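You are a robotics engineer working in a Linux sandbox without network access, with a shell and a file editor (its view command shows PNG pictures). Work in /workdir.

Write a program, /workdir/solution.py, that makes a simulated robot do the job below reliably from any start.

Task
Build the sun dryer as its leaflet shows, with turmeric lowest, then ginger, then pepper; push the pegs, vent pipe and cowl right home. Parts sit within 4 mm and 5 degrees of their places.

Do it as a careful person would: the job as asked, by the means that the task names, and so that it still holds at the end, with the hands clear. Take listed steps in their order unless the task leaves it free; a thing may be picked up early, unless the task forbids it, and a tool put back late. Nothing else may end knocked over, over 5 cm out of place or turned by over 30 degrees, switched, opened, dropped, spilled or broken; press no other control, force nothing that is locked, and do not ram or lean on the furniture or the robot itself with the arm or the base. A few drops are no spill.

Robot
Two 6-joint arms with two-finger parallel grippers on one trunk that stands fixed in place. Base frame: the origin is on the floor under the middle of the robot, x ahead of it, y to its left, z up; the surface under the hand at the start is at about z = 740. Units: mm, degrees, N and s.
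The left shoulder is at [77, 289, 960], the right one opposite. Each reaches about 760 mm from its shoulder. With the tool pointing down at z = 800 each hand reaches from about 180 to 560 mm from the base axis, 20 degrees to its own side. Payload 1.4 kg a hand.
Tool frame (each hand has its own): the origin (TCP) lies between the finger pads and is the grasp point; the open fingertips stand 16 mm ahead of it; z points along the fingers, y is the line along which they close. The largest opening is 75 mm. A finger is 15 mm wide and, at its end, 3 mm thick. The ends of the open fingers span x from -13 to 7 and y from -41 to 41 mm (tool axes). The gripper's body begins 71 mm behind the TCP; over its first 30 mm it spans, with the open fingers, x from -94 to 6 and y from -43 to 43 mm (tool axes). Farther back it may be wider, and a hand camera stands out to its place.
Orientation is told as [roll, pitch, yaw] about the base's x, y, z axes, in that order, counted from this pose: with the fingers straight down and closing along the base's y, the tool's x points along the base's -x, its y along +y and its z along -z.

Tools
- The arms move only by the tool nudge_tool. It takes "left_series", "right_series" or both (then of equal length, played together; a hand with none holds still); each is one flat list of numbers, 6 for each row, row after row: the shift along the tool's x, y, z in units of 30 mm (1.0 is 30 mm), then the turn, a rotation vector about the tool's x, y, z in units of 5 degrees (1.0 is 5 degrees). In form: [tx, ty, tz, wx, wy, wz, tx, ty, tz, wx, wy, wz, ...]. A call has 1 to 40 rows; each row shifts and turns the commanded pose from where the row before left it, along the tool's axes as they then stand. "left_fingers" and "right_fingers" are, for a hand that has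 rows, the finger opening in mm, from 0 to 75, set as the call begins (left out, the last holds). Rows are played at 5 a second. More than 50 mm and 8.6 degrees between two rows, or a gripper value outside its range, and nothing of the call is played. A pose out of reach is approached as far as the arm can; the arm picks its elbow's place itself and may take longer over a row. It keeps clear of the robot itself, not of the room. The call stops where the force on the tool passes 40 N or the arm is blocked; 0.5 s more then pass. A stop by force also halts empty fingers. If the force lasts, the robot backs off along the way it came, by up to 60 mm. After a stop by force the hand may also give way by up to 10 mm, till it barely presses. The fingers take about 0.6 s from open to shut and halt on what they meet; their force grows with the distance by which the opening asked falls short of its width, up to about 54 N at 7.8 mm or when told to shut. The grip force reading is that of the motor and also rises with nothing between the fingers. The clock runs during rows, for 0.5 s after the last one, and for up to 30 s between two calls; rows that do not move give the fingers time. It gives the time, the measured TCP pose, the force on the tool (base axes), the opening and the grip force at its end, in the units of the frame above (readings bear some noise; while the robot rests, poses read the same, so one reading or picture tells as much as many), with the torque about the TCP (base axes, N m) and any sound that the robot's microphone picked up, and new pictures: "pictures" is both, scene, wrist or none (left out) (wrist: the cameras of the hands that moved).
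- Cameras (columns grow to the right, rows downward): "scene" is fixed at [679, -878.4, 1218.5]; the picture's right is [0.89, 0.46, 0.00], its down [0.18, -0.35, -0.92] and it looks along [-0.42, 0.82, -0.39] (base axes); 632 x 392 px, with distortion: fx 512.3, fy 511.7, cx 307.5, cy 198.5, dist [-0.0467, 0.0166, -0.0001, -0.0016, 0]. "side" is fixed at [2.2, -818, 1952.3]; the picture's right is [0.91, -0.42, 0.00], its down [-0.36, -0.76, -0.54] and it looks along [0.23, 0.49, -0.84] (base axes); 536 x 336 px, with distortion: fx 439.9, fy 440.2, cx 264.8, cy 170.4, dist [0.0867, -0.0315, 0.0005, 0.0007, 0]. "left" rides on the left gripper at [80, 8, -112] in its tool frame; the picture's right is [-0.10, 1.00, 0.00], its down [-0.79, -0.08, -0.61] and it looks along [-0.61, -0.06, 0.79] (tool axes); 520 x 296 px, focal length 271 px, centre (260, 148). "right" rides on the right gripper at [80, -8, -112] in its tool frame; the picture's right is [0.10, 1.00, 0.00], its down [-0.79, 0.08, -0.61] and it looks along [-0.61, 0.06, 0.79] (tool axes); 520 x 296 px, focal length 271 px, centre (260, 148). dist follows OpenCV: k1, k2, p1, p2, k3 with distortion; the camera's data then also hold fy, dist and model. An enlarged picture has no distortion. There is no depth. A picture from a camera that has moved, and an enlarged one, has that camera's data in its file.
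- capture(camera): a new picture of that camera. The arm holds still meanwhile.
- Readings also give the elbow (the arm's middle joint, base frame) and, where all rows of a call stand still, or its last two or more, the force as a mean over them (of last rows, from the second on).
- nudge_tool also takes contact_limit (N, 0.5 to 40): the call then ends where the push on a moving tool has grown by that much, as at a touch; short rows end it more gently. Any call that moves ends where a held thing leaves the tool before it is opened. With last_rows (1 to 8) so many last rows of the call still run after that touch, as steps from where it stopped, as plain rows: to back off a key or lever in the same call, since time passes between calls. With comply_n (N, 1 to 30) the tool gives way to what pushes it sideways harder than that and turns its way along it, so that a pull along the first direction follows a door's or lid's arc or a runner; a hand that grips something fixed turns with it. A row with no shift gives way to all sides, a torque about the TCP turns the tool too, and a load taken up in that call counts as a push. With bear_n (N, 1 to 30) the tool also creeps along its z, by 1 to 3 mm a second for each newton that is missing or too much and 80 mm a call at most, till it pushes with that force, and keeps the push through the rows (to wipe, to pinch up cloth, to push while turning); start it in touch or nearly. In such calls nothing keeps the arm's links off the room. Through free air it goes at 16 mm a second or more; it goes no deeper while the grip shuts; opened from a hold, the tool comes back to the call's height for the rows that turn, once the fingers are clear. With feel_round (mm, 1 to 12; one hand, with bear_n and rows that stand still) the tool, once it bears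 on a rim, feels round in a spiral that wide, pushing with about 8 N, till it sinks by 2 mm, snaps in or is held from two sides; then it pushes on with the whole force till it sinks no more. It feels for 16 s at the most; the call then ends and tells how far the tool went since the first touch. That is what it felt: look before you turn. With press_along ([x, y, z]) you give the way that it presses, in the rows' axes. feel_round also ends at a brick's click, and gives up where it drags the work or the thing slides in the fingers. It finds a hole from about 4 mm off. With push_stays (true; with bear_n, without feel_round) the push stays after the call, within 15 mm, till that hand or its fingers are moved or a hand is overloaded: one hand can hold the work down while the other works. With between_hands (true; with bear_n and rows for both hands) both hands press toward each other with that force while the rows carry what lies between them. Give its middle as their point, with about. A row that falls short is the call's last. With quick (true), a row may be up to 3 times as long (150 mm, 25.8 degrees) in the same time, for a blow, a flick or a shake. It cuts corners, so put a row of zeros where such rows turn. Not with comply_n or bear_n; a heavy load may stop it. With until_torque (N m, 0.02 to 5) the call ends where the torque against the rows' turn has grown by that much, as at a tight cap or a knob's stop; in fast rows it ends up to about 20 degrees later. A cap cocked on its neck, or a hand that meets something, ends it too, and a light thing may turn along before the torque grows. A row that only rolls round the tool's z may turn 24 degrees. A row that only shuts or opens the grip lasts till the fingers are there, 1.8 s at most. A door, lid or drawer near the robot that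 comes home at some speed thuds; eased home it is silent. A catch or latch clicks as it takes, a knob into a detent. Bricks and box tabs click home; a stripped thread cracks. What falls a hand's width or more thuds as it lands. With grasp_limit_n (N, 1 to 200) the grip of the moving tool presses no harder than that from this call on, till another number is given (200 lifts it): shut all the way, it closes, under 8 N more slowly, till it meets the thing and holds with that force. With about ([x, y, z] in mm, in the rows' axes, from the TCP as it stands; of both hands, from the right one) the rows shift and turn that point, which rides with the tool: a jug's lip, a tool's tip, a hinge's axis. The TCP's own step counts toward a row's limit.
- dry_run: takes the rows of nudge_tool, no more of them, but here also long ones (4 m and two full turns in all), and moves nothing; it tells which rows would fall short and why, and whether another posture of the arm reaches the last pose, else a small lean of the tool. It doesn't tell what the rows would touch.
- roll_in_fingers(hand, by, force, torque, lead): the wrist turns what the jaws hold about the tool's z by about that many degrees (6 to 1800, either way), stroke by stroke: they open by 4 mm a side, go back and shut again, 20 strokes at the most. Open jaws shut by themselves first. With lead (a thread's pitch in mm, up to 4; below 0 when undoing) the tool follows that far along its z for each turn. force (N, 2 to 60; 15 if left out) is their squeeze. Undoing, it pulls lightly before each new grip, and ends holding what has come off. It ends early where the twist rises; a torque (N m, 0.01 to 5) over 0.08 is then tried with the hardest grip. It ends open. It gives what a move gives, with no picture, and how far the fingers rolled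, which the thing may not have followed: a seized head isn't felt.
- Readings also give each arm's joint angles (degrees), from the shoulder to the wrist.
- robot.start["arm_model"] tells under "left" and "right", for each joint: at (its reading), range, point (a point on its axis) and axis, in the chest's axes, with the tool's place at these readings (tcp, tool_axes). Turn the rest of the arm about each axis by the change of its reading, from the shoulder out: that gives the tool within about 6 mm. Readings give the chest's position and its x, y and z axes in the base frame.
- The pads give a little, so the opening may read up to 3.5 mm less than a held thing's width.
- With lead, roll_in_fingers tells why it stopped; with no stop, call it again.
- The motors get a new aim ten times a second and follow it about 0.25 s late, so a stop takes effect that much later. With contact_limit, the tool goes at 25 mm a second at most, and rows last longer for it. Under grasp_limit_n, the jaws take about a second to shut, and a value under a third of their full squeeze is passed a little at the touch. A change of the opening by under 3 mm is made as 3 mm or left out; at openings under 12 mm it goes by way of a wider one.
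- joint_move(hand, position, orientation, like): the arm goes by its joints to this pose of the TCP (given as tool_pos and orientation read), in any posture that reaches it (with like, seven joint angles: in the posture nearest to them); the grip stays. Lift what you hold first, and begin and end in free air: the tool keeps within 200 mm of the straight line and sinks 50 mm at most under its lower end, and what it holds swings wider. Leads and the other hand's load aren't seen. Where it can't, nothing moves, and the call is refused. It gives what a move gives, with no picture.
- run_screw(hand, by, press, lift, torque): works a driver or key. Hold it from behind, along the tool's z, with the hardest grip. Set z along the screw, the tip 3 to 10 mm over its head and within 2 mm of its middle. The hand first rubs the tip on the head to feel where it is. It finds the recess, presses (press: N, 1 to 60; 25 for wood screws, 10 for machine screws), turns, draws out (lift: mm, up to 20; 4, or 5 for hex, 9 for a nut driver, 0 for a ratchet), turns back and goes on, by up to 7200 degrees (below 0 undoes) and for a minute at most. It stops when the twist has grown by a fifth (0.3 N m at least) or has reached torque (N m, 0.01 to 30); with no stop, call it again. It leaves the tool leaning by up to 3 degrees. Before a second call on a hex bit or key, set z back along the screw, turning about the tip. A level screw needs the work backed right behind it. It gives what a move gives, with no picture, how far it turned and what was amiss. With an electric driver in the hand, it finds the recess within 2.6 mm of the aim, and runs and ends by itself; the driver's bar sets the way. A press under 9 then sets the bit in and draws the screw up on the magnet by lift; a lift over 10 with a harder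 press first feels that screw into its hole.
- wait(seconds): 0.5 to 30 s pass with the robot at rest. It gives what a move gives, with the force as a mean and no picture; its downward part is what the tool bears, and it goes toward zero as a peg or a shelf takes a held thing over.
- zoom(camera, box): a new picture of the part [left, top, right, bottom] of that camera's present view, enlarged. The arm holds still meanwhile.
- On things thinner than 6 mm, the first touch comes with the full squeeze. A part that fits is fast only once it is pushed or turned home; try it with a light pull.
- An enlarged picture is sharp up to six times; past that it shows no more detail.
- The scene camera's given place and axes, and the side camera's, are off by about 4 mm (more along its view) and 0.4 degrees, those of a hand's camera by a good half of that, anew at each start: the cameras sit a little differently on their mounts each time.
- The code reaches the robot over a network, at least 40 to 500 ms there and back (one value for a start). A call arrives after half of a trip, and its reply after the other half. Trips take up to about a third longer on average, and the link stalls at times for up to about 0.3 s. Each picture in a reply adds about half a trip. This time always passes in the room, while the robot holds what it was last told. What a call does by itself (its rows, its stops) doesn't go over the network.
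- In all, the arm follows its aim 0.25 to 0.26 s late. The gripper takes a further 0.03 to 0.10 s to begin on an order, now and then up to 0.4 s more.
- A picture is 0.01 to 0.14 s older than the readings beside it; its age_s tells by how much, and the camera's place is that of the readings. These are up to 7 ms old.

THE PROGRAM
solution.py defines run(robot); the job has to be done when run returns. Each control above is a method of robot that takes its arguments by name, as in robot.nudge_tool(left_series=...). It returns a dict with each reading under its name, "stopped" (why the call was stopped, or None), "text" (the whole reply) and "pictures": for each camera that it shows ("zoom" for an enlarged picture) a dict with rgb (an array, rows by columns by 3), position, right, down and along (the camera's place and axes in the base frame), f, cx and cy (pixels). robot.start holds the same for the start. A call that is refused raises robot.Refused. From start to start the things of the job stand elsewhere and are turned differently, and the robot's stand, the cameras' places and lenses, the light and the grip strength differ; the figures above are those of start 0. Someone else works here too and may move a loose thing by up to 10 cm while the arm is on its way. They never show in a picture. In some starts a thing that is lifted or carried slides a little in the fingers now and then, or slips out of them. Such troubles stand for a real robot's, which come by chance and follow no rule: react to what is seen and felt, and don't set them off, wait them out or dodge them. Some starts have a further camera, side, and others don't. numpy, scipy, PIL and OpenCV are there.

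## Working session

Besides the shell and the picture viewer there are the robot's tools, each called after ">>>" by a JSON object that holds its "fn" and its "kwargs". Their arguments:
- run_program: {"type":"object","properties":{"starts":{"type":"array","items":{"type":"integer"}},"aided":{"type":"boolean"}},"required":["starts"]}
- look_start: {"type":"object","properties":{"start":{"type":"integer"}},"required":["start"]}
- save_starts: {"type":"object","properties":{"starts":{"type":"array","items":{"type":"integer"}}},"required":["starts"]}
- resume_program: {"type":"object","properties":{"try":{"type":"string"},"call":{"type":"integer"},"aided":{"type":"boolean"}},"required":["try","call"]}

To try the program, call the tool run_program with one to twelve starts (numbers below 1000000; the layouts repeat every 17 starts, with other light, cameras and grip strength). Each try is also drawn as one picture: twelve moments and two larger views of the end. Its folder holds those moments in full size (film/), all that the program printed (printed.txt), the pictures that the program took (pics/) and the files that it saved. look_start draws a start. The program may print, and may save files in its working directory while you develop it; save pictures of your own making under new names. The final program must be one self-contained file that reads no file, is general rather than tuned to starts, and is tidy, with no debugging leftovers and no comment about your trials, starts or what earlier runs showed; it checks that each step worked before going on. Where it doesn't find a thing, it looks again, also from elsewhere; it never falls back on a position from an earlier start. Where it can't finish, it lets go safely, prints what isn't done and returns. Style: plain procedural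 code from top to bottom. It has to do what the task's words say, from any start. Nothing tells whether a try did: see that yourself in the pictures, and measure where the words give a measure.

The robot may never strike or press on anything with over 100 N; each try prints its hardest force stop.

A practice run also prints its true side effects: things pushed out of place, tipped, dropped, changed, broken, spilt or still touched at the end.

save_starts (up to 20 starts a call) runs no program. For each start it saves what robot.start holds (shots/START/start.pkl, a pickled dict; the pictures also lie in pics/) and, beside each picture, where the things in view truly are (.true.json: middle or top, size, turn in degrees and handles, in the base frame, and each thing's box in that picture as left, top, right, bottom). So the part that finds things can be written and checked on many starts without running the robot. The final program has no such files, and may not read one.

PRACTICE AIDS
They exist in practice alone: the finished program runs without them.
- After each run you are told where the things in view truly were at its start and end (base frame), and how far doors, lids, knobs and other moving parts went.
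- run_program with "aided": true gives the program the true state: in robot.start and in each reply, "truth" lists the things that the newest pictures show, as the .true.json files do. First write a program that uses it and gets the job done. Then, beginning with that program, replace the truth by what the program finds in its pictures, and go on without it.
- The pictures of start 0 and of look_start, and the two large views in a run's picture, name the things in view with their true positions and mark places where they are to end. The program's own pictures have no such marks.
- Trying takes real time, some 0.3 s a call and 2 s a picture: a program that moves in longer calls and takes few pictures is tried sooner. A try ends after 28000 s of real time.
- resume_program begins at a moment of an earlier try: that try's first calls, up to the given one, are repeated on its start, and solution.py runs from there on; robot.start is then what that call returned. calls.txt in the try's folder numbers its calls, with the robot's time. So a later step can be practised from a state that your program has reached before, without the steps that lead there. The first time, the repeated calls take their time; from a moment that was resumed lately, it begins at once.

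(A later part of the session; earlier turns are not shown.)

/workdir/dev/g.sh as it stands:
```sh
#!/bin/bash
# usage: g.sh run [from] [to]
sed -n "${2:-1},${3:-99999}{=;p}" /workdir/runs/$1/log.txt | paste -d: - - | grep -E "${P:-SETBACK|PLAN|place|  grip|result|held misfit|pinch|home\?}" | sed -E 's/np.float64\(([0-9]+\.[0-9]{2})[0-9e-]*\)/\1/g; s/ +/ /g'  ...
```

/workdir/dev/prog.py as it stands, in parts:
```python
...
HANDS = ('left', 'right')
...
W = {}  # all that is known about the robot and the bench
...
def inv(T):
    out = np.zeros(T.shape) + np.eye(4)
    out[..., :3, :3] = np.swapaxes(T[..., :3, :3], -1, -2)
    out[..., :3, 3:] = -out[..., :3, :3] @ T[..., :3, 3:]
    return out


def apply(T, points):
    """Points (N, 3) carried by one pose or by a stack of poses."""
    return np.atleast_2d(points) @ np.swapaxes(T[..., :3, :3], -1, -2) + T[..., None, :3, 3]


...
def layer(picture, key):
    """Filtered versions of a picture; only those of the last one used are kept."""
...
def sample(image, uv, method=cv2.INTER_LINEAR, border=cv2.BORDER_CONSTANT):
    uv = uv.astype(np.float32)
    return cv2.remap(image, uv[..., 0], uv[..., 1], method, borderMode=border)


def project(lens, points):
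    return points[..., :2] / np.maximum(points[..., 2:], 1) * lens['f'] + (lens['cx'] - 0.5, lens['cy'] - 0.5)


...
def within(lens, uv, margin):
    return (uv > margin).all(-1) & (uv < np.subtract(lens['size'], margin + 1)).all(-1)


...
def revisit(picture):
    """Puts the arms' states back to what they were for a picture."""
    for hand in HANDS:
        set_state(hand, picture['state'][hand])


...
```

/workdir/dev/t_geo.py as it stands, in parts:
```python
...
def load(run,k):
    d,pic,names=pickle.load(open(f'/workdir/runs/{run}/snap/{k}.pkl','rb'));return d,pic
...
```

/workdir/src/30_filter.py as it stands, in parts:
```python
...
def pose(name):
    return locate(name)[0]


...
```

```bash
cd /workdir && P='SETBACK|PLAN|place|  grip|result|held misfit|pinch|home\?|truth|at \[|STOPPED|doubt' C=210 dev/g.sh 035_start112 1700 1925
```

```text
1716: result peg 1 [0.96 0.85] (1.47, 2.96)
1717: truth peg 1 in base [-91.8 3.44 164.08] est [-95.79 0.72 164.3 ] yaw 23.00 est 23.10 tilt 90 [897.0, 911.0] [47.0, 14.0, 14.0]
1718: pinch right 14.03 5.76 1099 [ -3.01 -6.53 20.1 124.84 127.84 15.04]
1748:== checkpoint pinch peg 1 call 497 cpu 42 wall 753
1771: pinched 32.90 [0.89 0.94] [-0.77 -0.07 -0.26 2.28 -0.25 0.32]
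1772: truth peg 1 in base [-77.73 2.85 164.21] est [-82.51 -0.48 164.6 ] yaw 24.00 est 23.90 tilt 90 [897.0, 911.0] [47.0, 14.0, 14.0]
1773: home? peg 1 0.80 2.31
1774:PLAN peg 2 left 33.39 base [ -9. 7.35 20.19 116.41 -116.41 20.53]
1783: place peg 2 [0.87] (0.23, 0.30)
1784: truth peg 2 in base [ 92.86 454.72 5.27] est [ 89.18 451.95 5.35] yaw -144.00 est -144.20 tilt 0 [740.0, 754.0] [47.0, 14.0, 14.0]
1790: place peg 2 [0.84] (0.15, 0.48)
1804: grip peg 2 [0.94 0.85] slid [-0.67 0.16 0.49 -1.21 2.77 0.71]
1825: grip peg 2 [0.94 0.72] slid [-1.07 0.05 0.8 -1.03 3.06 0.9 ]
1826: doubt 0.79 helper False
1847: grip peg 2 [0.93 0.72] slid [-0.97 0.02 0.54 -1.02 3.28 0.96]
1848: doubt 0.78 helper False
1849: truth peg 2 in base [124.22 2.61 178.03] est [120.11 -1.12 178.9 ] yaw -155.00 est -156.50 tilt 93 [910.0, 925.0] [47.0, 14.0, 14.0]
1863: at [13.74 6.01 0.51] lag 1.89 [-0.99 1.87 -0.06 -0.12 0.12 -0.04]
1865: at [10.08 4.41 0.5 ] lag 0.48 [ 0.92 0.49 -0.07 -0.21 0.21 -0.07]
1867: at [6.41 2.8 0.5 ] lag 1.72 [-0.13 1.72 -0.26 -0.69 -0.18 0.55]
1869: at [0. 0. 0.5] lag 0.91 [-0.5 0.89 -0.69 -0.35 -0.08 0.31]
1887: grip peg 2 [0.94 0.69] slid [ 0.1 -0.15 2.19 -1.03 -4.99 1.65]
1888: doubt 0.83 helper False
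1889: held misfit 2.41 8.37
1921:SETBACK peg 2 the base was not where it had been seen
```

View /workdir/runs/035_start112/film.png

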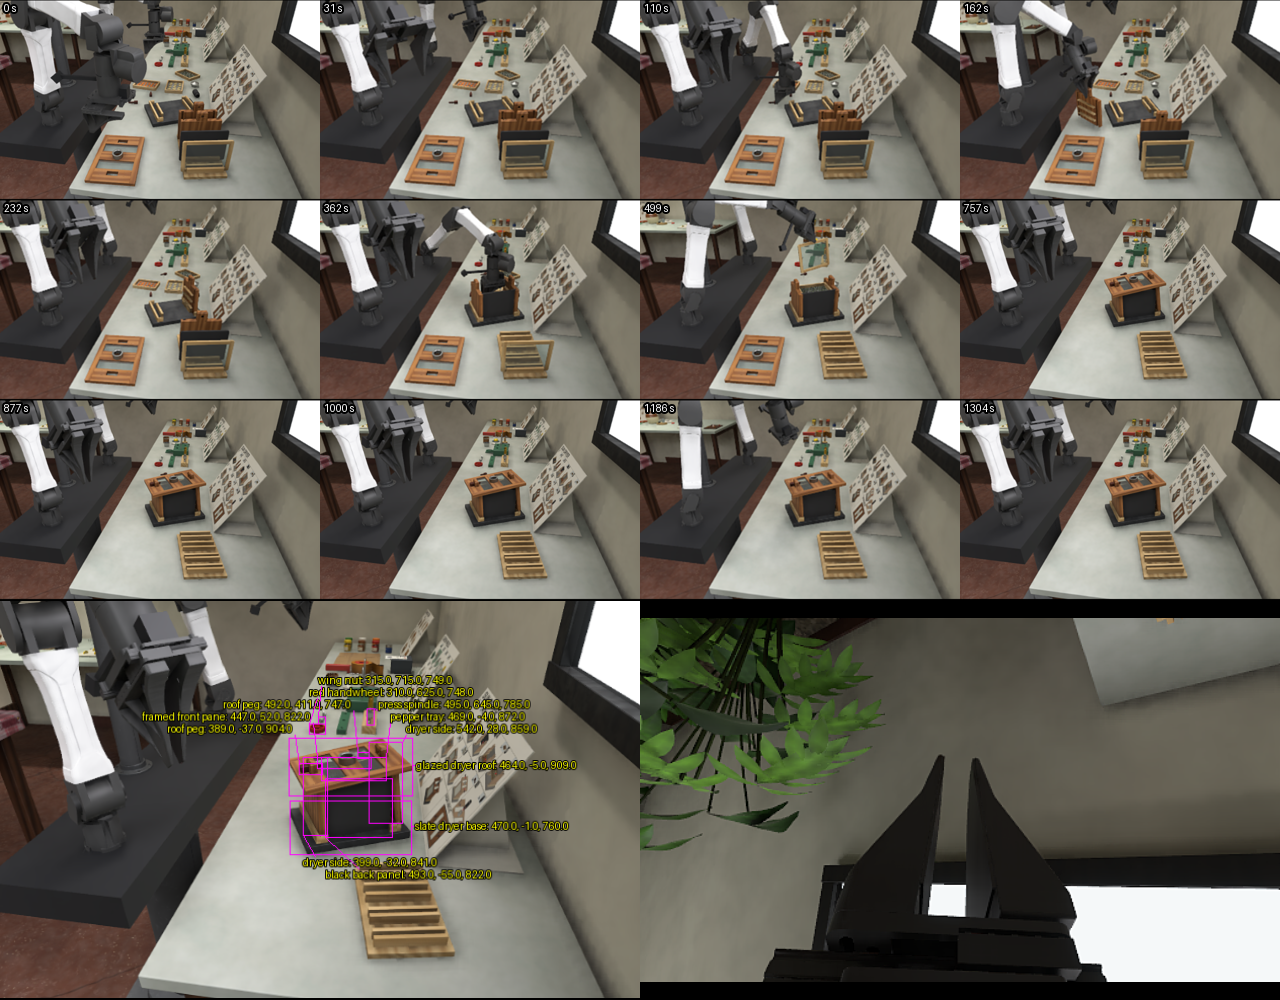

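```bash
cd /workdir && P='nudge|lead|miss|  at|held|SETB' C=200 dev/g.sh 035_start112 1850 1921; P='nudge|lead|miss|  at|held|SETB|grip|result' C=200 dev/g.sh 035_start112 1921 2000 | head -30
```

```text
1851: miss 0.89
1852: miss 13.50
1853: [527] 695s nudge_tool left n3 14.1mm pos[584.0, 63.3, 908.2] F[-3.0, -0.1, 1.3] gap16.8 g57.6 
1854: miss 1.68
1855: [528] 696s nudge_tool left n1 4.7mm pos[585.2, 65.7, 906.8] F[-4.6, 0.8, 1.3] gap16.8 g57.3 
1856: miss 0.92
1857: [529] 696s nudge_tool left n1 3.4mm pos[588.4, 67.5, 907.0] F[-3.8, 0.6, 1.0] gap16.8 g56.8 
1858: miss 0.75
1859: [530] 697s nudge_tool left n1 5.3mm pos[584.4, 64.6, 903.6] F[4.5, 0.2, -0.6] gap16.8 g57.2 
1860: miss 3.51
1861: [531] 698s nudge_tool left n1 3.8mm pos[584.6, 64.7, 906.0] F[-1.0, 0.2, -1.2] gap16.8 g57.4 
1862: [532] 699s nudge_tool left n1 2.6mm pos[583.3, 63.3, 907.9] F[4.3, -0.2, -0.4] gap16.8 g56.8 contact_limit=16
1863: at [13.74 6.01 0.51] lag 1.89 [-0.99 1.87 -0.06 -0.12 0.12 -0.04]
1864: [533] 700s nudge_tool left n2 5.7mm pos[578.1, 61.7, 906.1] F[4.3, 0.2, -1.7] gap16.8 g57.0 contact_limit=16
1865: at [10.08 4.41 0.5 ] lag 0.48 [ 0.92 0.49 -0.07 -0.21 0.21 -0.07]
1866: [534] 701s nudge_tool left n2 4.6mm pos[575.7, 60.5, 907.1] F[5.3, -0.6, -1.5] gap16.8 g56.7 contact_limit=16
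1867: at [6.41 2.8 0.5 ] lag 1.72 [-0.13 1.72 -0.26 -0.69 -0.18 0.55]
1868: [535] 702s nudge_tool left n3 9.5mm pos[568.4, 57.7, 907.6] F[2.2, -0.9, -0.7] gap16.8 g56.9 contact_limit=16
1869: at [0. 0. 0.5] lag 0.91 [-0.5 0.89 -0.69 -0.35 -0.08 0.31]
1889: held misfit 2.41 8.37
1890: lead [ 0.42 -4.44 1.22 1.01 -0.15 -0.79]
1891: [538] 704s nudge_tool left n2 4.6mm pos[568.3, 58.2, 907.5] F[1.1, -0.2, -0.6] gap16.8 g57.3 
1892: [539] 705s nudge_tool left n3 11.0mm pos[573.9, 61.2, 909.2] F[-7.1, 2.2, -0.3] gap16.8 g57.0 
1893: [540] 706s nudge_tool left n2 11.4mm pos[579.3, 64.8, 908.6] F[-8.4, -0.7, -1.2] gap16.8 g57.3 
1894: [541] 707s nudge_tool left n4 21.1mm pos[580.9, 70.2, 913.4] F[-3.2, -4.6, -9.6] gap16.8 g57.3 
1895: [542] 708s nudge_tool left n3 14.7mm pos[581.3, 71.8, 915.6] F[-4.4, -4.6, -12.2] gap16.8 g56.9 
1896: miss 7.11
1897: [543] 709s nudge_tool left n2 10.9mm pos[582.4, 72.3, 917.0] F[-7.4, -3.7, -14.6] gap16.8 g57.0 
1898: miss 6.24
1899: [544] 710s nudge_tool left n2 9.3mm pos[584.8, 74.3, 918.9] F[-8.5, -2.1, -15.8] gap16.8 g56.8 
1900: miss 6.10
1901: [545] 711s nudge_tool left n2 9.0mm pos[588.9, 70.9, 923.1] F[-3.5, -2.6, -9.2] gap16.8 g57.4 
1902: miss 4.24
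1903: [546] 712s nudge_tool left n1 5.1mm pos[592.8, 63.8, 935.3] F[-0.5, -0.8, -10.2] gap16.8 g56.4 
1904: miss 8.85
1905: [547] 713s nudge_tool left n3 15.9mm pos[590.9, 63.9, 934.3] F[-4.0, -1.4, -7.7] gap16.8 g56.6 
1906: [548] 721s nudge_tool right n33 565.3mm pos[484.1, -6.5, 1022.0] F[-2.9, -3.2, -1.2] gap11.9 g0.1 right_fingers=12.0
1921:SETBACK peg 2 the base was not where it had been seen
1921:SETBACK peg 2 the base was not where it had been seen
1922: [552] 727s nudge_tool left n25 489.4mm pos[396.3, 442.2, 834.8] F[1.2, 0.1, 0.0] gap16.8 g57.0 
1929: grip peg 2 [0.94 0.92] slid [-0.02 -0.16 0.3 -2.35 1.53 0.77]
1931: [555] 734s nudge_tool right n33 557.2mm pos[308.1, -472.7, 1124.5] F[2.7, 0.8, 2.6] gap11.9 g0.2 
1932: [556] 736s nudge_tool left n4 25.3mm pos[383.7, 451.2, 814.8] F[2.7, -0.1, -0.4] gap16.8 g57.2 
1933: miss 1.33
1934: [557] 737s nudge_tool left n1 2.2mm pos[384.4, 448.8, 814.0] F[0.4, 0.6, 0.4] gap16.8 g56.6 
1935: miss 0.63
1942: grip peg 2 [0.93 0.93] slid [-0.11 -0.16 0.35 -2.24 1.65 0.35]
1946: miss 0.69
1947: miss 8.81
1948: [560] 738s nudge_tool left n5 30.5mm pos[384.4, 447.8, 784.1] F[-0.4, 0.3, 0.9] gap16.8 g57.0 
1949: miss 0.81
1950: [561] 739s nudge_tool left n1 3.3mm pos[383.3, 449.1, 784.5] F[3.3, -0.6, -0.9] gap16.8 g56.9 
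1951: miss 0.94
1952: [562] 740s nudge_tool left n1 2.4mm pos[385.6, 450.5, 785.4] F[1.1, -0.6, -0.4] gap16.8 g56.8 
1953: miss 2.43
1954: [563] 741s nudge_tool left n1 2.2mm pos[382.0, 450.9, 783.9] F[-4.1, 0.0, 0.6] gap16.8 g57.5 
1955: miss 1.55
1956: [564] 742s nudge_tool left n1 2.1mm pos[383.7, 448.7, 785.0] F[-2.4, -0.3, -0.4] gap16.8 g57.3 
1957: [565] 743s nudge_tool left n4 17.5mm pos[383.1, 447.8, 770.4] F[-1.1, 0.3, 1.7] gap16.8 g57.0 contact_limit=16
1958: at [0. 0. 0.5] lag 0.91 [ 0.31 -1.16 -0.82 0.32 0.23 -0.15]
1965: grip peg 2 [0.82 0.9 ] slid [-0.1 -0.03 0.32 -2.05 1.72 0.28]
1967: held misfit 2.15 0.61
1968: lead [-2.05 1.12 1.98 -0.37 -0.75 0.06]
1969: [568] 744s nudge_tool left n2 3.1mm pos[382.8, 448.4, 771.1] F[-3.7, 0.3, 1.4] gap16.8 g56.9 
1970: [569] 746s nudge_tool left n3 0.0mm pos[383.2, 447.8, 771.0] F[-3.03, -0.16, 1.33] gap24.8 g0.1 left_fingers=25.0
1971: [570] 747s nudge_tool left n3 20.8mm pos[382.9, 448.2, 789.8] F[-1.3, -0.3, -0.2] gap24.8 g0.1 
1972: [571] 748s nudge_tool left n3 24.3mm pos[382.5, 448.7, 812.8] F[-0.2, 0.4, -1.7] gap24.8 g0.1 
1991: result peg 2 [0.87 0.7 ] (1.33, 0.69)
```

```bash
cd /workdir && P='SETBACK|PLAN|place|  grip|result|held misfit|home\?|truth|STOPPED|doubt|\|\|' C=330 dev/g.sh 035_start111 1020 1045; P='SETBACK|PLAN|place|  grip|result|held misfit|home\?|truth|nudge|doubt' C=330 dev/g.sh 035_start111 1310 1370
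```

```text
1020: result ginger [0.77 0.71] (2.24, 0.12)
1021: truth ginger in base [-1.63 -6.33 90.69] est [-1.9 -1.04 91.27] yaw -87.00 est -86.40 tilt 0 [822.0, 840.0] [141.0, 98.0, 18.0]
1022: home? ginger 2.18 0.21
1023:PLAN pepper left 16.96 base [ 15.71 45.7 25.41 -177.8 0. 28.16]
1032: place pepper [0.87] (0.14, 0.12)
1033: truth pepper in base [ 462.82 -110.66 7.59] est [ 463.92 -104.68 7.69] yaw -84.00 est -83.50 tilt 0 [740.0, 758.0] [141.0, 98.0, 18.0]
1040: place pepper [0.17] (5.21, np.float64(0.0))
1042:SETBACK pepper the pepper was not where it had been seen
1318: result pepper [0.88 0.94] (0.77, 0.27)
1319: truth pepper in base [ 0.65 -5.47 122.88] est [ 0.44 -0.46 123.52] yaw 94.00 est 93.90 tilt 0 [854.0, 872.0] [141.0, 98.0, 18.0]
1320: home? pepper 0.82 0.55
1321:PLAN pane right 26.70 base [ 12.8 -0. 127. 0. 120.01 -0. ]
1323: [376] 586s nudge_tool left n25 465.7mm pos[417.2, 200.0, 1109.0] F[2.8, -0.8, 2.4] gap15.0 g0.0 
1324: [377] 590s nudge_tool left n17 312.7mm pos[317.1, 482.9, 1131.3] F[1.3, 0.0, 2.2] gap15.0 g0.0 
1325: [378] 595s nudge_tool right n19 266.2mm pos[432.3, -517.1, 915.0] F[-0.1, 0.3, 0.7] gap14.3 g0.0 right_fingers=14.0
1332: place pane [0.91] (0.54, 0.08)
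1333: truth pane in base [-366.3 -60.81 74.2 ] est [-367. -58.08 74.36] yaw -2.00 est -1.40 tilt 0 [752.0, 876.0] [156.0, 6.0, 124.0]
1334: [381] 597s nudge_tool right n5 58.4mm pos[487.7, -515.8, 901.1] F[-2.4, 1.4, 0.1] gap14.3 g0.1 
1339: place pane [0.84] (0.51, 0.07)
1341: [383] 599s nudge_tool right n4 20.1mm pos[487.8, -514.8, 881.2] F[-2.6, 1.5, 1.5] gap14.3 g0.0 contact_limit=14
1343: [384] 600s nudge_tool right n1 1.6mm pos[489.1, -515.8, 883.3] F[-2.3, 1.4, -0.2] gap14.3 g0.1 
1345: [385] 600s nudge_tool right n1 1.7mm pos[487.7, -515.5, 881.3] F[1.5, -2.2, 0.3] gap14.3 g0.0 
1347: [386] 601s nudge_tool right n1 2.5mm pos[487.0, -516.7, 881.8] F[-0.6, 1.0, -0.4] gap14.3 g0.1 
1349: [387] 603s nudge_tool right n3 0.0mm pos[487.3, -516.8, 882.0] F[0.28, -0.01, 0.31] gap4.8 g56.6 grasp_limit_n=200 right_fingers=0.0
1350: [388] 604s nudge_tool right n2 12.3mm pos[486.9, -516.5, 893.3] F[1.6, -1.3, -1.5] gap4.8 g57.0 
1351: [389] 605s nudge_tool right n3 12.7mm pos[488.4, -515.4, 904.8] F[-0.4, 0.1, -1.9] gap4.8 g56.8 
1352: [390] 606s nudge_tool right n2 8.0mm pos[488.1, -514.9, 913.0] F[-0.8, 0.1, -2.7] gap4.8 g56.8 
1359: grip pane [0.93 0.83] slid [-0.55 -0.03 -0.1 -0.03 0.03 -0.2 ]
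1360: [393] 608s nudge_tool right n18 320.7mm pos[509.3, -447.0, 941.7] F[1.6, -1.3, -2.1] gap0.0 g41.0 STOPPED stopped in row 7 (right hand): the held thing left the tool; the commanded pose is now the measured one || stopped in row 7 (right hand): the held thing left the tool; the commanded pose is now the measured one
1361:SETBACK pane the arm was stopped on its way
1363: [394] 611s nudge_tool right n7 39.9mm pos[509.6, -447.6, 980.7] F[-0.5, 0.8, -2.4] gap0.0 g40.3 contact_limit=20
1364: [395] 615s nudge_tool right n16 258.4mm pos[305.4, -469.5, 1125.1] F[-0.1, -0.3, -1.1] gap0.0 g41.8 
1366: [397] 622s nudge_tool left n30 83.2mm pos[378.8, 438.9, 1130.1] F[-2.0, 0.4, -2.8] gap11.9 g0.0 left_fingers=12.0
1368: [399] 624s nudge_tool left n8 122.3mm pos[400.0, 319.8, 1121.2] F[2.2, -0.5, 1.5] gap11.9 g0.0 left_fingers=12.0
1370: [401] 627s nudge_tool left n10 138.5mm pos[383.3, 185.7, 1138.1] F[0.0, 0.2, 0.0] gap11.9 g0.0 left_fingers=12.0
```

View /workdir/runs/035_start111/film.png

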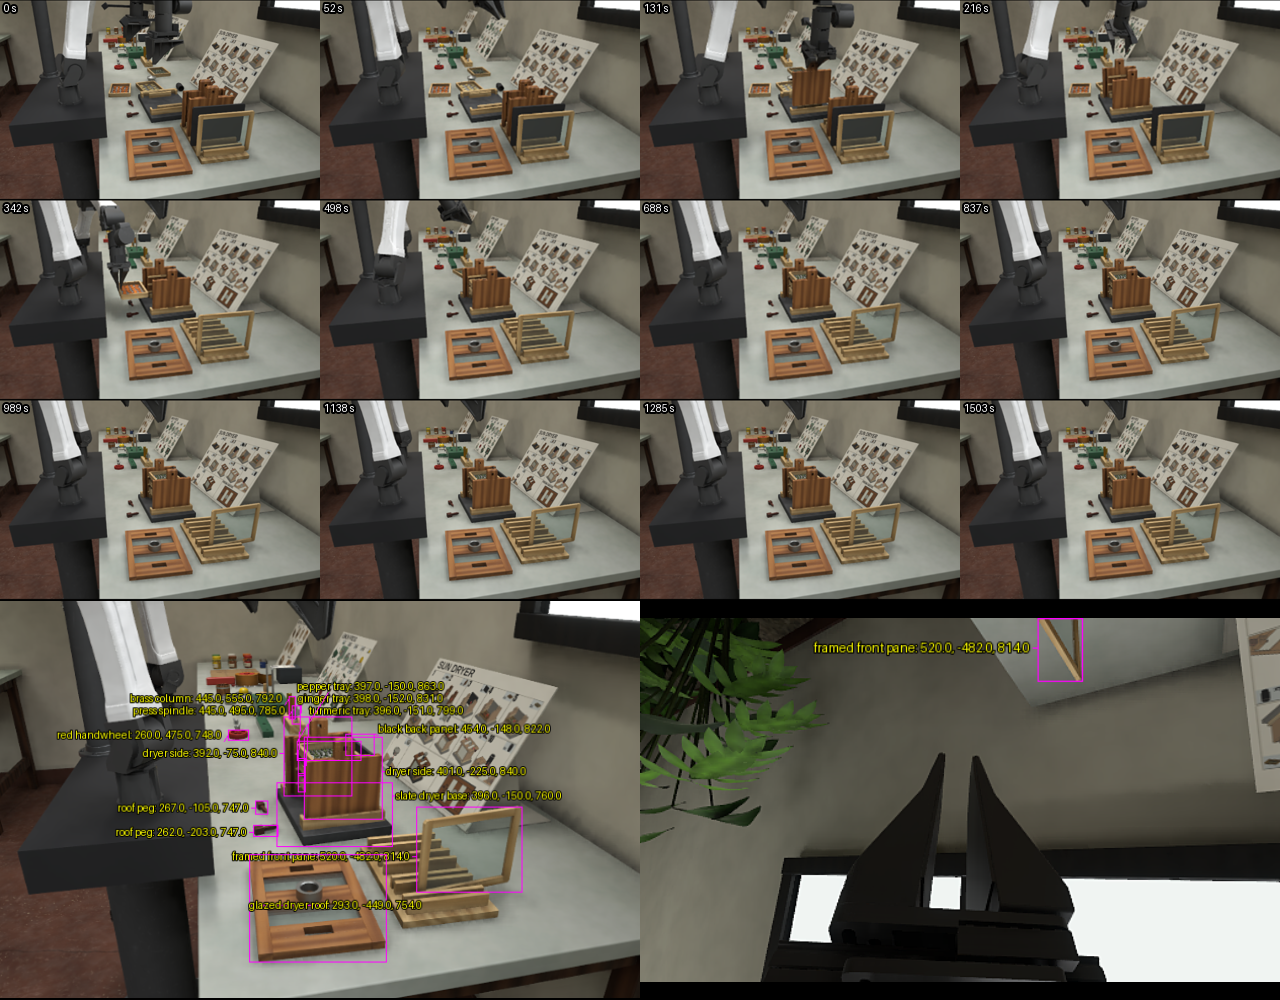

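```bash
cd /workdir && P='SETBACK|PLAN|place|truth|fit' C=170 dev/g.sh 035_start102 1712 1732;  P='SETBACK|PLAN|place|truth|still peg|candid' C=170 dev/g.sh 035_start102 1733 2200 | head -24; echo; P='SETBACK|PLAN|place|  grip|truth' C=170 dev/g.sh 035_start103 690 860; echo; P='SETBACK|PLAN|place|  grip|truth' C=170 dev/g.sh 035_start108 230 420; echo;  P='SETBACK|PLAN|place|truth' C=170 dev/g.sh 035_start110 780 960; P='PLAN' dev/g.sh 035_start115
```

```text
1719: fit right f271 base m0.96 n98 w0.6 d0.4mm 0.2deg
1720: fit right f271 pane m0.92 n124 w0.6 d0.2mm 0.1deg
1721: fit right f271 ginger m0.50 n33 w1.2 d0.2mm 0.1deg
1722: fit right f271 turmeric m0.72 n68 w1.0 d0.3mm 0.2deg
1725: fit right f863 peg 2 m0.40 n179 w2.4 d0.8mm 0.3deg
1726: fit right f863 peg 2 m0.39 n179 w44.3 d0.7mm 0.4deg
1727: place peg 2 [0.4] (3.19, np.float64(0.0))
1728: fit right f863 peg 2 m0.27 n129 w19.5 d9.9mm 0.1deg
1729: fit right f863 peg 2 m0.40 n179 w19.1 d0.8mm 0.4deg
1730:SETBACK peg 2 the peg 2 was not where it had been seen
1846: still peg 1 4 0.88
1850: still peg 2 4 0.85
1852:PLAN peg 2 right 15.04 base [ -12. -0. 14.33 -179.33 0. -15.69]
1867: place peg 2 [0.66] (0.33, 0.41)
1868: truth peg 2 in base [ 58.81 224.21 7.75] est [ 59.33 228.43 7.84] yaw -157.00 est -156.20 tilt 0 [740.0, 754.0] [47.0, 14.0, 14.0]
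1875: place peg 2 [0.24] (2.75, np.float64(0.0))
1878:SETBACK peg 2 the peg 2 was not where it had been seen
1995: still peg 1 4 0.89
1999: still peg 2 4 0.88
2001:PLAN peg 2 right 14.95 base [ -11. -0. 14.46 -179.84 0. -7.85]
2016: place peg 2 [0.44] (2.66, np.float64(0.0))
2019:SETBACK peg 2 the peg 2 was not where it had been seen
2134: still peg 1 4 0.89
2138: still peg 2 4 0.89
2140:PLAN peg 2 right 15.80 base [ -12.98 -0. 14.11 -178.47 0. -23.5 ]
2156: place peg 2 [0.7] (0.30, 0.35)
2157: truth peg 2 in base [ 58.43 224.13 8.02] est [ 59.02 228.48 8.14] yaw -157.00 est -156.20 tilt 0 [740.0, 754.0] [47.0, 14.0, 14.0]
2164: place peg 2 [0.69] (0.11, 0.31)

705: grip back [0.95 0.91] slid [ 4.3 0.15 5.04 0.03 -0.62 0.06]
723: grip back [0.98 0.74] slid [20.89 0.11 23.32 -0.2 -3.35 0.25]
725:SETBACK back with this grip, the place for the back is out of reach
735: grip back [0.98 0.76] slid [20.05 0.06 23.38 -0.1 -3.18 0.27]
756: grip back [0.99 0.82] slid [20.71 0.1 23.82 -0.05 -3.3 0.27]
758: truth back in base [-267.32 -191.6 101.12] est [-271.97 -186.46 101.43] yaw -22.00 est -22.20 tilt 0 [780.0, 904.0] [156.0, 6.0, 124.0]
787: grip back [0.93 0.8 ] slid [20.96 0.04 23.14 -0.03 -3.27 0.17]
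804: truth back in base [-265.84 -192.89 73.13] est [-269.61 -187.87 73.73] yaw -22.00 est -22.00 tilt 0 [752.0, 876.0] [156.0, 6.0, 124.0]

230:PLAN side 1 right 23.32 None [ -0. -3.86 126.6 -104.1 104.1 37.89]
243: place side 1 [0.85] (0.49, 0.18)
244: truth side 1 in base [ 197.79 -122.5 92.09] est [ 197.54 -128.04 92.2 ] yaw -84.00 est -83.70 tilt 0 [752.0, 912.0] [26.0, 140.0, 160.0]
252: place side 1 [0.84] (0.18, 0.16)
273: grip side 1 [0.91 0.81] slid [15.39 -0.07 12.3 -0.21 -0.11 -0.11]
274:SETBACK side 1 the side 1 slid in the fingers
283: grip side 1 [0.91 0.84] slid [15.33 -0.15 12.39 -0.3 -0.18 -0.13]
300: grip side 1 [0.88 0.82] slid [15.19 -0.14 12.37 -0.28 -0.26 -0.07]
302: truth side 1 in base [ 198.67 -124.42 121.12] est [ 198.41 -128.71 121.52] yaw -84.00 est -84.10 tilt 0 [781.0, 942.0] [26.0, 140.0, 160.0]
324: grip side 1 [0.86 0.84] slid [15.25 -0.09 11.83 -0.25 -0.27 -0.05]
339: truth side 1 in base [ 197.62 -122.82 92.01] est [ 198.18 -128.38 92.59] yaw -84.00 est -83.80 tilt 0 [752.0, 912.0] [26.0, 140.0, 160.0]

782: truth back in base [ 7.04 56.07 81.73] est [ 1.17 56.86 82.03] yaw 26.00 est 25.90 tilt 0 [760.0, 884.0] [156.0, 6.0, 124.0]
784:PLAN turmeric right 13.39 base [ 25.25 45.7 25.93 -179.77 0. 9.42]
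797: place turmeric [0.12] (3.55, np.float64(0.0))
799:SETBACK turmeric the turmeric was not where it had been seen
206:PLAN cowl left 15.30 None [ -3.27 0.88 24.25 20.25 153.84 -4.49]
304:PLAN side 1 right 27.39 base [ -5.74 -0. 148.19 -171.68 0. -54.13]
427:PLAN side 2 right 18.06 base [ 5.74 0. 148.19 -0. -145.01 -0. ]
548:PLAN back right 41.37 base [ -4.01 0. 102.46 0. 138.01 -0. ]
669:PLAN back left 24.54 base [ 41.71 -0. 125.85 -145.63 0. 105.81]
814:PLAN turmeric right 12.42 base [-36. 45.7 26. 0. 180.01 -0. ]
972:PLAN ginger right 13.18 base [-25.25 45.7 25.93 0. 174.01 -0. ]
1129:PLAN pepper left 28.09 base [-31.05 -45.7 23.71 0. 144.01 0. ]
1273:PLAN pane right 32.53 base [ 31.15 -0. 127.53 0. 126.01 -0. ]
1435:PLAN roof right 12.60 base [ 0.67 -2.5 33.66 -134.85 103.47 17.75]
1574:PLAN peg 1 right 18.06 base [ -10. -0. 13. -180.01 0. 0. ]
1756:PLAN peg 2 left 18.04 base [-18.13 0. 11.13 0. 135.01 0. ]
```

```bash
cd /workdir && cat dev/t_snap.py; P='snap' dev/g.sh 035_start102 1722 1730; P='snap' dev/g.sh 035_start102 1862 1878;P='snap' dev/g.sh 035_start102 2010 2020
```

```text
from tools import *
run=sys.argv[1];ims=[];lab=[]
for k in sys.argv[2:]:
    raw=k.endswith('r');k=k.rstrip('r')
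    d,pic,names=pickle.load(open(f'/workdir/runs/{run}/snap/{k}.pkl','rb'));W.clear();W.update(d)
    s=620/pic['rgb'].shape[1]
    ims.append(cv2.resize((255*(pic['rgb']/255.)**.7).astype(np.uint8),None,fx=s,fy=s,interpolation=cv2.INTER_CUBIC) if raw else overlay(pic,None,s,.7));lab.append(k)
sheet(ims,2,labels=lab)
1724: snap 465
1864: snap 504
1872: snap 506
2013: snap 547
```

```bash
cd /workdir/dev && python3 t_snap.py 035_start102 465r 465 506r 506 547r 547
```

```text
(no output)
```

View /tmp/m.png

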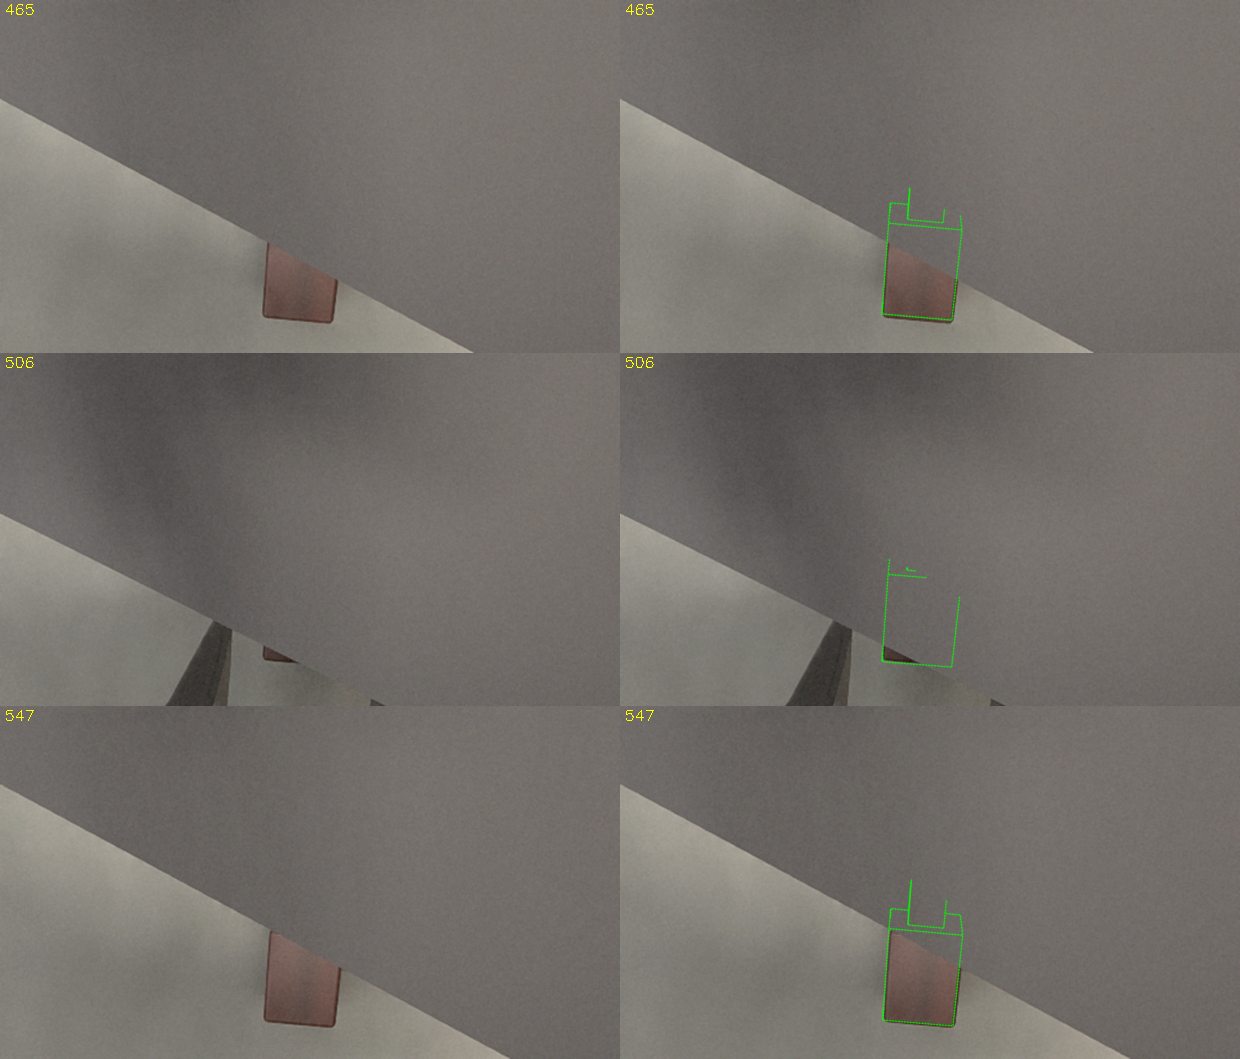

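```bash
cd /workdir && cat src/40_vision.py
```

```text
# ---------------------------------------------------------------- fitting models to pictures

LIGHT_AND_HUE = np.array([[0.33, 0.34, 0.33], [1.0, 0.0, -1.0]], np.float32).T
HAND_MODELS = {}


def make_picture(camera, data):
    """A picture without distortion, with the state of the arms when it was taken."""
    rgb = np.ascontiguousarray(data['rgb'])
    if 'dist' in data:
        K = np.array([[data['f'], 0, data['cx'] - 0.5], [0, data['fy'], data['cy'] - 0.5], [0, 0, 1]])
        square = K.copy()
        square[1, 1] = data['f']
        rgb = cv2.undistort(rgb, K, np.asarray(data['dist'], float), None, square)
    return dict(camera=camera, eye='eye ' + camera, rgb=rgb, f=data['f'], cx=data['cx'], cy=data['cy'],
                size=rgb.shape[1::-1], state=dict(W['state']))


def layer(picture, key):
    """Filtered versions of a picture; only those of the last one used are kept."""
    if W.get('layers', {}).get('of') is not picture:
        smooth = cv2.GaussianBlur(picture['rgb'].astype(np.float32), (0, 0), 0.6)
        W['layers'] = {'of': picture, 'smooth': smooth, 'log': np.log(smooth + 20)}
    layers = W['layers']
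    if key not in layers:
        blurred = cv2.GaussianBlur(layers['log'] @ LIGHT_AND_HUE, (0, 0), key)
        slopes = np.dstack([cv2.Sobel(blurred, -1, 1, 0), cv2.Sobel(blurred, -1, 0, 1)]) * (key + 0.4) * 0.31
        layers[key] = slopes
    return layers[key]


def sample(image, uv, method=cv2.INTER_LINEAR, border=cv2.BORDER_CONSTANT):
    uv = uv.astype(np.float32)
    return cv2.remap(image, uv[..., 0], uv[..., 1], method, borderMode=border)


def project(lens, points):
    return points[..., :2] / np.maximum(points[..., 2:], 1) * lens['f'] + (lens['cx'] - 0.5, lens['cy'] - 0.5)


def rays_through(lens, uv):
    return np.column_stack([(uv - (lens['cx'] - 0.5, lens['cy'] - 0.5)) / lens['f'], np.ones(len(uv))])


def within(lens, uv, margin):
    return (uv > margin).all(-1) & (uv < np.subtract(lens['size'], margin + 1)).all(-1)


def cast(solids, rays, shrink=0.0, faces=True):
    """Depth, material and normal where rays from the origin meet a list of (model, pose)."""
    depth, material, normal = np.full(len(rays), np.inf), np.zeros(len(rays), int), np.zeros((len(rays), 3))
    unit = rays / np.linalg.norm(rays, axis=1)[:, None]
    for model, T in solids:
        middle = apply(T, model['middle'])[0]
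        near = np.flatnonzero(middle @ middle - np.maximum(unit @ middle, 0) ** 2 < model['radius'] ** 2)
        if not len(near):
            continue
        normals = model['planes'][:, :3] @ T[:3, :3].T
        heights = (normals @ T[:3, 3] - model['planes'][:, 3] - shrink).astype(np.float32)
        slopes = rays[near].astype(np.float32) @ normals.T.astype(np.float32) + np.float32(1e-12)
        cuts = heights / slopes
        entries = np.where(slopes < 0, cuts, -np.inf)
        entry = np.maximum.reduceat(entries, model['first'], 1)
        entry[(entry > np.minimum.reduceat(np.where(slopes > 0, cuts, np.inf), model['first'], 1)) | (entry <= 0)] = np.inf
        solid, hit = entry.argmin(1), entry.min(1)
        first = hit < depth[near]
        depth[near[first]] = hit[first]
        if faces:
            material[near[first]] = model['materials'][solid[first]]
            normal[near[first]] = normals[np.where(model['owner'] == solid[first, None], entries[first], -np.inf).argmax(1)]
    return depth, material, normal


def stage(camera, leave_out=()):
    """All that may hide something from a camera, in the camera's frame."""
    to_camera = inv(pose('eye ' + camera))
    solids = [(model_of(name), to_camera @ pose(name)) for name in W['things'] if name not in leave_out]
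    solids.append((SLAB_MODEL, to_camera))
    balls = []
    for hand in HANDS:
        gap = round(W['state'][hand]['gap'])
        if gap not in HAND_MODELS:
            HAND_MODELS[gap] = hand_model(gap)
        solids.append((HAND_MODELS[gap], to_camera @ pose(hand)))
        if hand != camera:
            centres, radii = arm_balls(hand, true_joints(hand))
            balls.append(np.column_stack([apply(to_camera, centres), radii]))
    return dict(solids=solids, balls=np.vstack(balls), up=to_camera[:3, 2], to_camera=to_camera)


def behind_balls(points, balls):
    distance = np.linalg.norm(points, axis=1)
    along = np.clip(points @ balls[:, :3].T / distance[:, None], 0, distance[:, None])
    return ((balls[:, :3] ** 2).sum(1) - 2 * along * (points @ balls[:, :3].T) / distance[:, None] + along ** 2
            < balls[:, 3] ** 2).any(1)


def in_sight(points, solids, balls):
    depth = cast(solids, points / points[:, 2:], 0.04, False)[0]
    return (depth > points[:, 2] - 0.02) & ~behind_balls(points, balls)


def subset(samples, keep):
    return {key: values[keep] for key, values in samples.items()}


def edge_samples(lens, model, T, scene, count=450):
    """Points along those edges of a model that should show, with the step in colour expected across them."""
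    corners = apply(T, model['corners'])
    edges = model['edges'][(corners[model['edges'], 2] > 15).all(1)]
    a, b = project(lens, corners[edges[:, 0]]), project(lens, corners[edges[:, 1]])
    length = np.linalg.norm(b - a, axis=1)
    pitch = np.clip(np.minimum(length, 500).sum() / count / 3, 2.5, 9)
    number = np.where(length > 1, np.clip(np.round(length / pitch), 1, 150), 0).astype(int)
    edge = np.repeat(np.arange(len(edges)), number)
    part = ((np.arange(len(edge)) - np.repeat(np.cumsum(number) - number, number) + 0.5) / number[edge])[:, None]
    points = model['corners'][edges[edge, 0]] * (1 - part) + model['corners'][edges[edge, 1]] * part
    direction = (b - a)[edge] / length[edge, None]
    samples = dict(point=points, uv=project(lens, apply(T, points)), normal=direction[:, ::-1] * (-1, 1),
                   weight=np.minimum(length[edge] / number[edge] / min(pitch, 4), 1))
    samples = subset(samples, within(lens, samples['uv'], 3))
    solids = scene['solids'] + [(model, T)]
    samples = subset(samples, in_sight(apply(T, samples['point']), solids, scene['balls']))
    sides = []
    for offset in (-0.8, 0.8):
        rays = rays_through(lens, samples['uv'] + offset * samples['normal'])
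        depth, material, normal = cast(solids, rays)
        normal[np.isinf(depth)] = scene['up']
        light = 0.55 + 0.45 * np.maximum(normal @ scene['up'], -0.2)
        sides.append((rays * np.minimum(depth, 1e4)[:, None], material, normal, LOG_COLOURS[material] + np.log(light)[:, None]))
    (point0, material0, normal0, colour0), (point1, material1, normal1, colour1) = sides
    samples['shiny'] = np.isin(material0, MIRRORING) & np.isin(material1, MIRRORING)
    samples['step'] = np.where(samples['shiny'][:, None], 0.3, colour1 - colour0)
    gap = np.abs(((point1 - point0) * normal0).sum(1))
    samples['worth'] = samples['weight'] * np.clip(np.linalg.norm(samples['step'], axis=1), 0.1, 0.6) / 0.6
    return subset(samples, (material0 != material1) | ((normal0 * normal1).sum(1) < 0.9) | (gap > 4))


def sample_slopes(lens, samples, T):
    """How far each sample moves across its edge (px) for a twist of the model."""
    points, normal = apply(T, samples['point']), samples['normal']
    g = lens['f'] / points[:, 2:] * np.column_stack([normal, -(normal * points[:, :2]).sum(1) / points[:, 2]]) @ T[:3, :3]
    return np.hstack([g, np.cross(samples['point'], g)])


def nearby_edges(picture, samples, reach):
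    """For each sample, the offsets of the picture's edges across it and how well each suits the expected step."""
    offsets = np.arange(-reach - 1, reach + 1.01, 0.5)
    across = samples['uv'][:, None] + offsets[:, None] * samples['normal'][:, None]
    along = (samples['normal'][:, ::-1] * (1, -1))[:, None]
    colours = sum(sample(layer(picture, 'smooth'), across + k * along, cv2.INTER_CUBIC, cv2.BORDER_REPLICATE)
                  for k in (-1.3, 0, 1.3)) / 3
    steps = colours[:, 2:] - colours[:, :-2]
    size = np.linalg.norm(steps, axis=2)
    before, here, after = size[:, :-2], size[:, 1:-1], size[:, 2:]
    place = offsets[2:-2] + 0.25 * (before - after) / np.minimum(before - 2 * here + after, -1e-6)
    steps = (steps / (colours[:, 1:-1] + 20))[:, 1:-1]
    strength, expected = np.linalg.norm(steps, axis=2), np.linalg.norm(samples['step'], axis=1)[:, None]
    likeness = (steps * samples['step'][:, None]).sum(2) / (strength * expected + 1e-6)
    sure = np.clip(expected / 0.5, 0, 1) * ~samples['shiny'][:, None]
    suits = strength ** 2 / (strength ** 2 + (0.03 + 0.06 * sure) ** 2) * (1 - 0.85 * sure * (1 - np.clip(0.3 + likeness, 0, 1)))
    suits *= (here > before) & (here >= after)
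    best = np.argsort(-suits, 1)[:, :4]
    return np.take_along_axis(place, best, 1), np.take_along_axis(suits, best, 1)


def agreement(picture, samples, poses, blur):
    """How well the picture's slopes, blurred, agree with the samples, for each of many poses."""
    slopes = sample(layer(picture, blur), project(picture, apply(poses, samples['point'])))
    expected = samples['step'] @ LIGHT_AND_HUE
    expected /= np.linalg.norm(expected, axis=1)[:, None] + 0.1
    expected = np.hstack([expected * samples['normal'][:, :1], expected * samples['normal'][:, 1:]]).astype(np.float32)
    steps = np.einsum('hnc,nc->hn', slopes, expected) / 0.3
    return np.tanh(np.where(samples['shiny'], 4 * np.abs(steps), steps)) @ samples['worth'] / samples['worth'].sum()


def search_poses(picture, samples, T, cov):
    """A few poses within the covariance that suit the picture, found from coarse to fine."""
    samples = subset(samples, RNG.permutation(len(samples['uv']))[:200])
    J = sample_slopes(picture, samples, T)
    metric, info = J.T @ J / len(J), np.linalg.inv(cov)
    width = np.sqrt(np.trace(metric @ cov))
    tries = RNG.standard_normal((int(np.clip(60 * width, 300, 1500)), 6)) @ np.linalg.cholesky(cov).T
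    tries[0] = 0
    for blur in [b for b in (8, 8, 5, 5, 3, 3, 2, 2, 1.2, 1.2) if b < max(0.6 * width, 1.3)]:
        score = agreement(picture, samples, T @ from_twist(tries), blur) - 0.004 * ((tries @ info) * tries).sum(1)
        tries, best = tries[np.argsort(-score)[:200]], []
        while len(tries) and len(best) < 15:
            best.append(tries[0])
            tries = tries[(((tries - best[-1]) @ metric) * (tries - best[-1])).sum(1) > blur ** 2 / 2]
        best = np.array(best)
        steps = RNG.standard_normal((300, 6)) @ np.linalg.cholesky(np.linalg.inv(info + 4 * metric / blur ** 2)).T
        tries = np.vstack([best, best[(len(best) * RNG.random(300) ** 2).astype(int)] + steps])
    return T @ from_twist(best[:2])


def refine(picture, samples, T, expected, cov, widths):
    """Moves a pose until its edges lie on the picture's. Gives the pose, the share that matches and the normal equations."""
    samples = dict(samples, uv=project(picture, apply(T, samples['point'])))
    place, suits = nearby_edges(picture, samples, int(2 * widths[0] + 1))
    J, prior, x = sample_slopes(picture, samples, T), np.linalg.inv(cov), np.zeros(6)
    home = prior @ to_twist(inv(T) @ expected)
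    for width in widths:
        share = suits * np.exp(-0.5 * ((place - (J @ x)[:, None]) / width) ** 2)
        total = share.sum(1)
        weight = samples['weight'] * total / (total + 0.15) / max(width, 1.0) ** 2
        info, pull = (J.T * weight) @ J, J.T @ (weight * (share * place).sum(1) / (total + 1e-12))
        x = np.linalg.solve(info + prior, pull + home)
    match = np.minimum(share.max(1) / 0.5, 1) @ samples['worth'] / samples['worth'].sum()
    return dict(pose=T @ from_twist(x), match=match, info=info, pull=pull - info @ x, worth=samples['worth'].sum())


def fit_model(picture, model, T, cov, scene, least=12):
    """The best fit of a model near a pose in the camera, or None where too little of it shows."""
    samples = edge_samples(picture, model, T, scene)
    if samples['worth'].sum() < least:
        return None
    J = sample_slopes(picture, samples, T)
    width = np.sqrt(np.trace(J.T @ J @ cov) / len(J))
    starts = [T] + (list(search_poses(picture, samples, T, cov)) if width > 1.5 else [])
    fits = [refine(picture, samples, start, T, cov, (1.6, 1.4, 1.2, 1.0, 0.9, 0.8)) for start in starts]
    fit = max(fits, key=lambda f: f['match'])
    if np.abs(J @ to_twist(inv(T) @ fit['pose'])).max() > 2.5:
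        samples = edge_samples(picture, model, fit['pose'], scene)
        if samples['worth'].sum() < least:
            return None
    return dict(refine(picture, samples, fit['pose'], T, cov, (1.0, 0.8, 0.7, 0.7, 0.7)), width=width)


def fit_thing(picture, name, least=12):
    T, G = relative(name, picture['eye'])
    cov = G @ W['P'] @ G.T + without_spin(name, spread(0.25, 0.05))
    return fit_model(picture, model_of(name), T, cov, stage(picture['camera'], [name]), least)


def accept(picture, name, fit):
    """Hands a fit to the filter, allowing for the errors of the model itself."""
    T = fit['pose']
    sight = T[:3, :3].T @ T[:3, 3]
    floor = spread(0.15, 0.07)
    floor[:3, :3] += np.outer(sight, sight) * (0.15 / model_of(name)['radius']) ** 2
    fuse(name, picture['eye'], T, fit['info'], fit['pull'], floor)
```

```bash
cd /workdir/dev && cat > t_slab.py <<'E'
from tools import *
ims=[]
for run in sorted(glob.glob('/workdir/runs/035_*'))+sorted(glob.glob('/workdir/runs/033_*')):
    d,pics,truth=pickle.load(open(run+'/survey_done.pkl','rb'));W.clear();W.update(d)
    res=[]
    for p in pics[:15]:
        if p['camera']=='scene': continue
        revisit(p);E=inv(pose(p['eye']))
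        ys=np.linspace(-400,400,200);xs=np.arange(120,200,.5)
        P=np.stack(np.broadcast_arrays(xs[None],ys[:,None],850.),-1)
        C=apply(E,P.reshape(-1,3)).reshape(200,-1,3);uv=project(p,C)
        ok=(within(p,uv,3)&(C[...,2]>30)).all(1)
        if ok.sum()<25: continue
        g=np.median(sample(layer(p,'log'),uv[ok]).mean(2),0);k=np.argmax(g[2:]-g[:-2])
        res.append(xs[k+1])
    m=[pose('mount '+h)[:3,3] for h in HANDS]
    print(run[-12:],np.round(m[0]),np.round(m[1]),'edge',res,'edge-mount',np.round(np.median(res)-(m[0][0]+m[1][0])/2,1) if res else None)
E
python3 t_slab.py
```

```text
035_start102 [ 43. 302. 962.] [  54. -299.  959.] edge [np.float64(176.5), np.float64(180.5), np.float64(178.5), np.float64(166.0), np.float64(177.5), np.float64(182.5), np.float64(180.5)] edge-mount 130.1
035_start103 [ 61. 299. 956.] [  47. -303.  959.] edge [np.float64(195.5), np.float64(180.0), np.float64(181.0), np.float64(175.0), np.float64(178.5), np.float64(177.0), np.float64(167.5)] edge-mount 124.2
035_start107 [ 44. 300. 959.] [  58. -298.  955.] edge [np.float64(170.5), np.float64(174.5), np.float64(172.0), np.float64(132.0), np.float64(167.0), np.float64(170.5), np.float64(170.0)] edge-mount 119.7
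035_start108 [ 50. 298. 962.] [  65. -306.  954.] edge [np.float64(196.0), np.float64(179.5), np.float64(179.0), np.float64(188.5), np.float64(186.5), np.float64(182.0), np.float64(182.0)] edge-mount 124.7
035_start110 [ 63. 300. 959.] [  48. -300.  961.] edge [np.float64(197.5), np.float64(192.5), np.float64(182.0), np.float64(191.5), np.float64(179.0), np.float64(178.0), np.float64(159.5)] edge-mount 126.8
035_start111 [ 73. 300. 956.] [  59. -298.  959.] edge [np.float64(192.5), np.float64(182.0), np.float64(198.0), np.float64(178.0), np.float64(181.5), np.float64(180.5)] edge-mount 115.8
035_start112 [ 49. 298. 960.] [  63. -305.  957.] edge [np.float64(189.5), np.float64(180.5), np.float64(180.5), np.float64(196.0), np.float64(185.0), np.float64(183.5)] edge-mount 128.2
035_start115 [ 41. 298. 962.] [  71. -304.  957.] edge [np.float64(182.5), np.float64(198.5), np.float64(178.5), np.float64(166.5), np.float64(189.0), np.float64(184.5), np.float64(184.5)] edge-mount 128.4
/033_start19 [ 58. 299. 962.] [  73. -301.  958.] edge [np.float64(191.0), np.float64(193.0), np.float64(185.0), np.float64(197.5), np.float64(188.0), np.float64(189.0)] edge-mount 124.3
/033_start20 [ 42. 301. 962.] [  76. -300.  952.] edge [np.float64(182.0), np.float64(195.0), np.float64(179.0), np.float64(163.5), np.float64(197.0)] edge-mount 123.1
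/033_start21 [ 41. 301. 963.] [  48. -299.  961.] edge [np.float64(185.5), np.float64(176.0), np.float64(190.0), np.float64(157.5), np.float64(171.5), np.float64(175.5), np.float64(173.5), np.float64(173.0)] edge-mount 130.1
/033_start24 [ 56. 300. 958.] [  54. -297.  959.] edge [np.float64(188.5), np.float64(177.0), np.float64(172.5), np.float64(187.0), np.float64(175.0), np.float64(171.5)] edge-mount 121.0
/033_start27 [ 44. 302. 958.] [  54. -300.  957.] edge [np.float64(180.5), np.float64(199.0), np.float64(175.0), np.float64(161.0), np.float64(188.5), np.float64(176.0), np.float64(174.5)] edge-mount 127.0
/033_start31 [ 65. 298. 956.] [  53. -306.  959.] edge [np.float64(193.5), np.float64(195.5), np.float64(179.5), np.float64(191.5), np.float64(179.5), np.float64(178.0)] edge-mount 126.5
```

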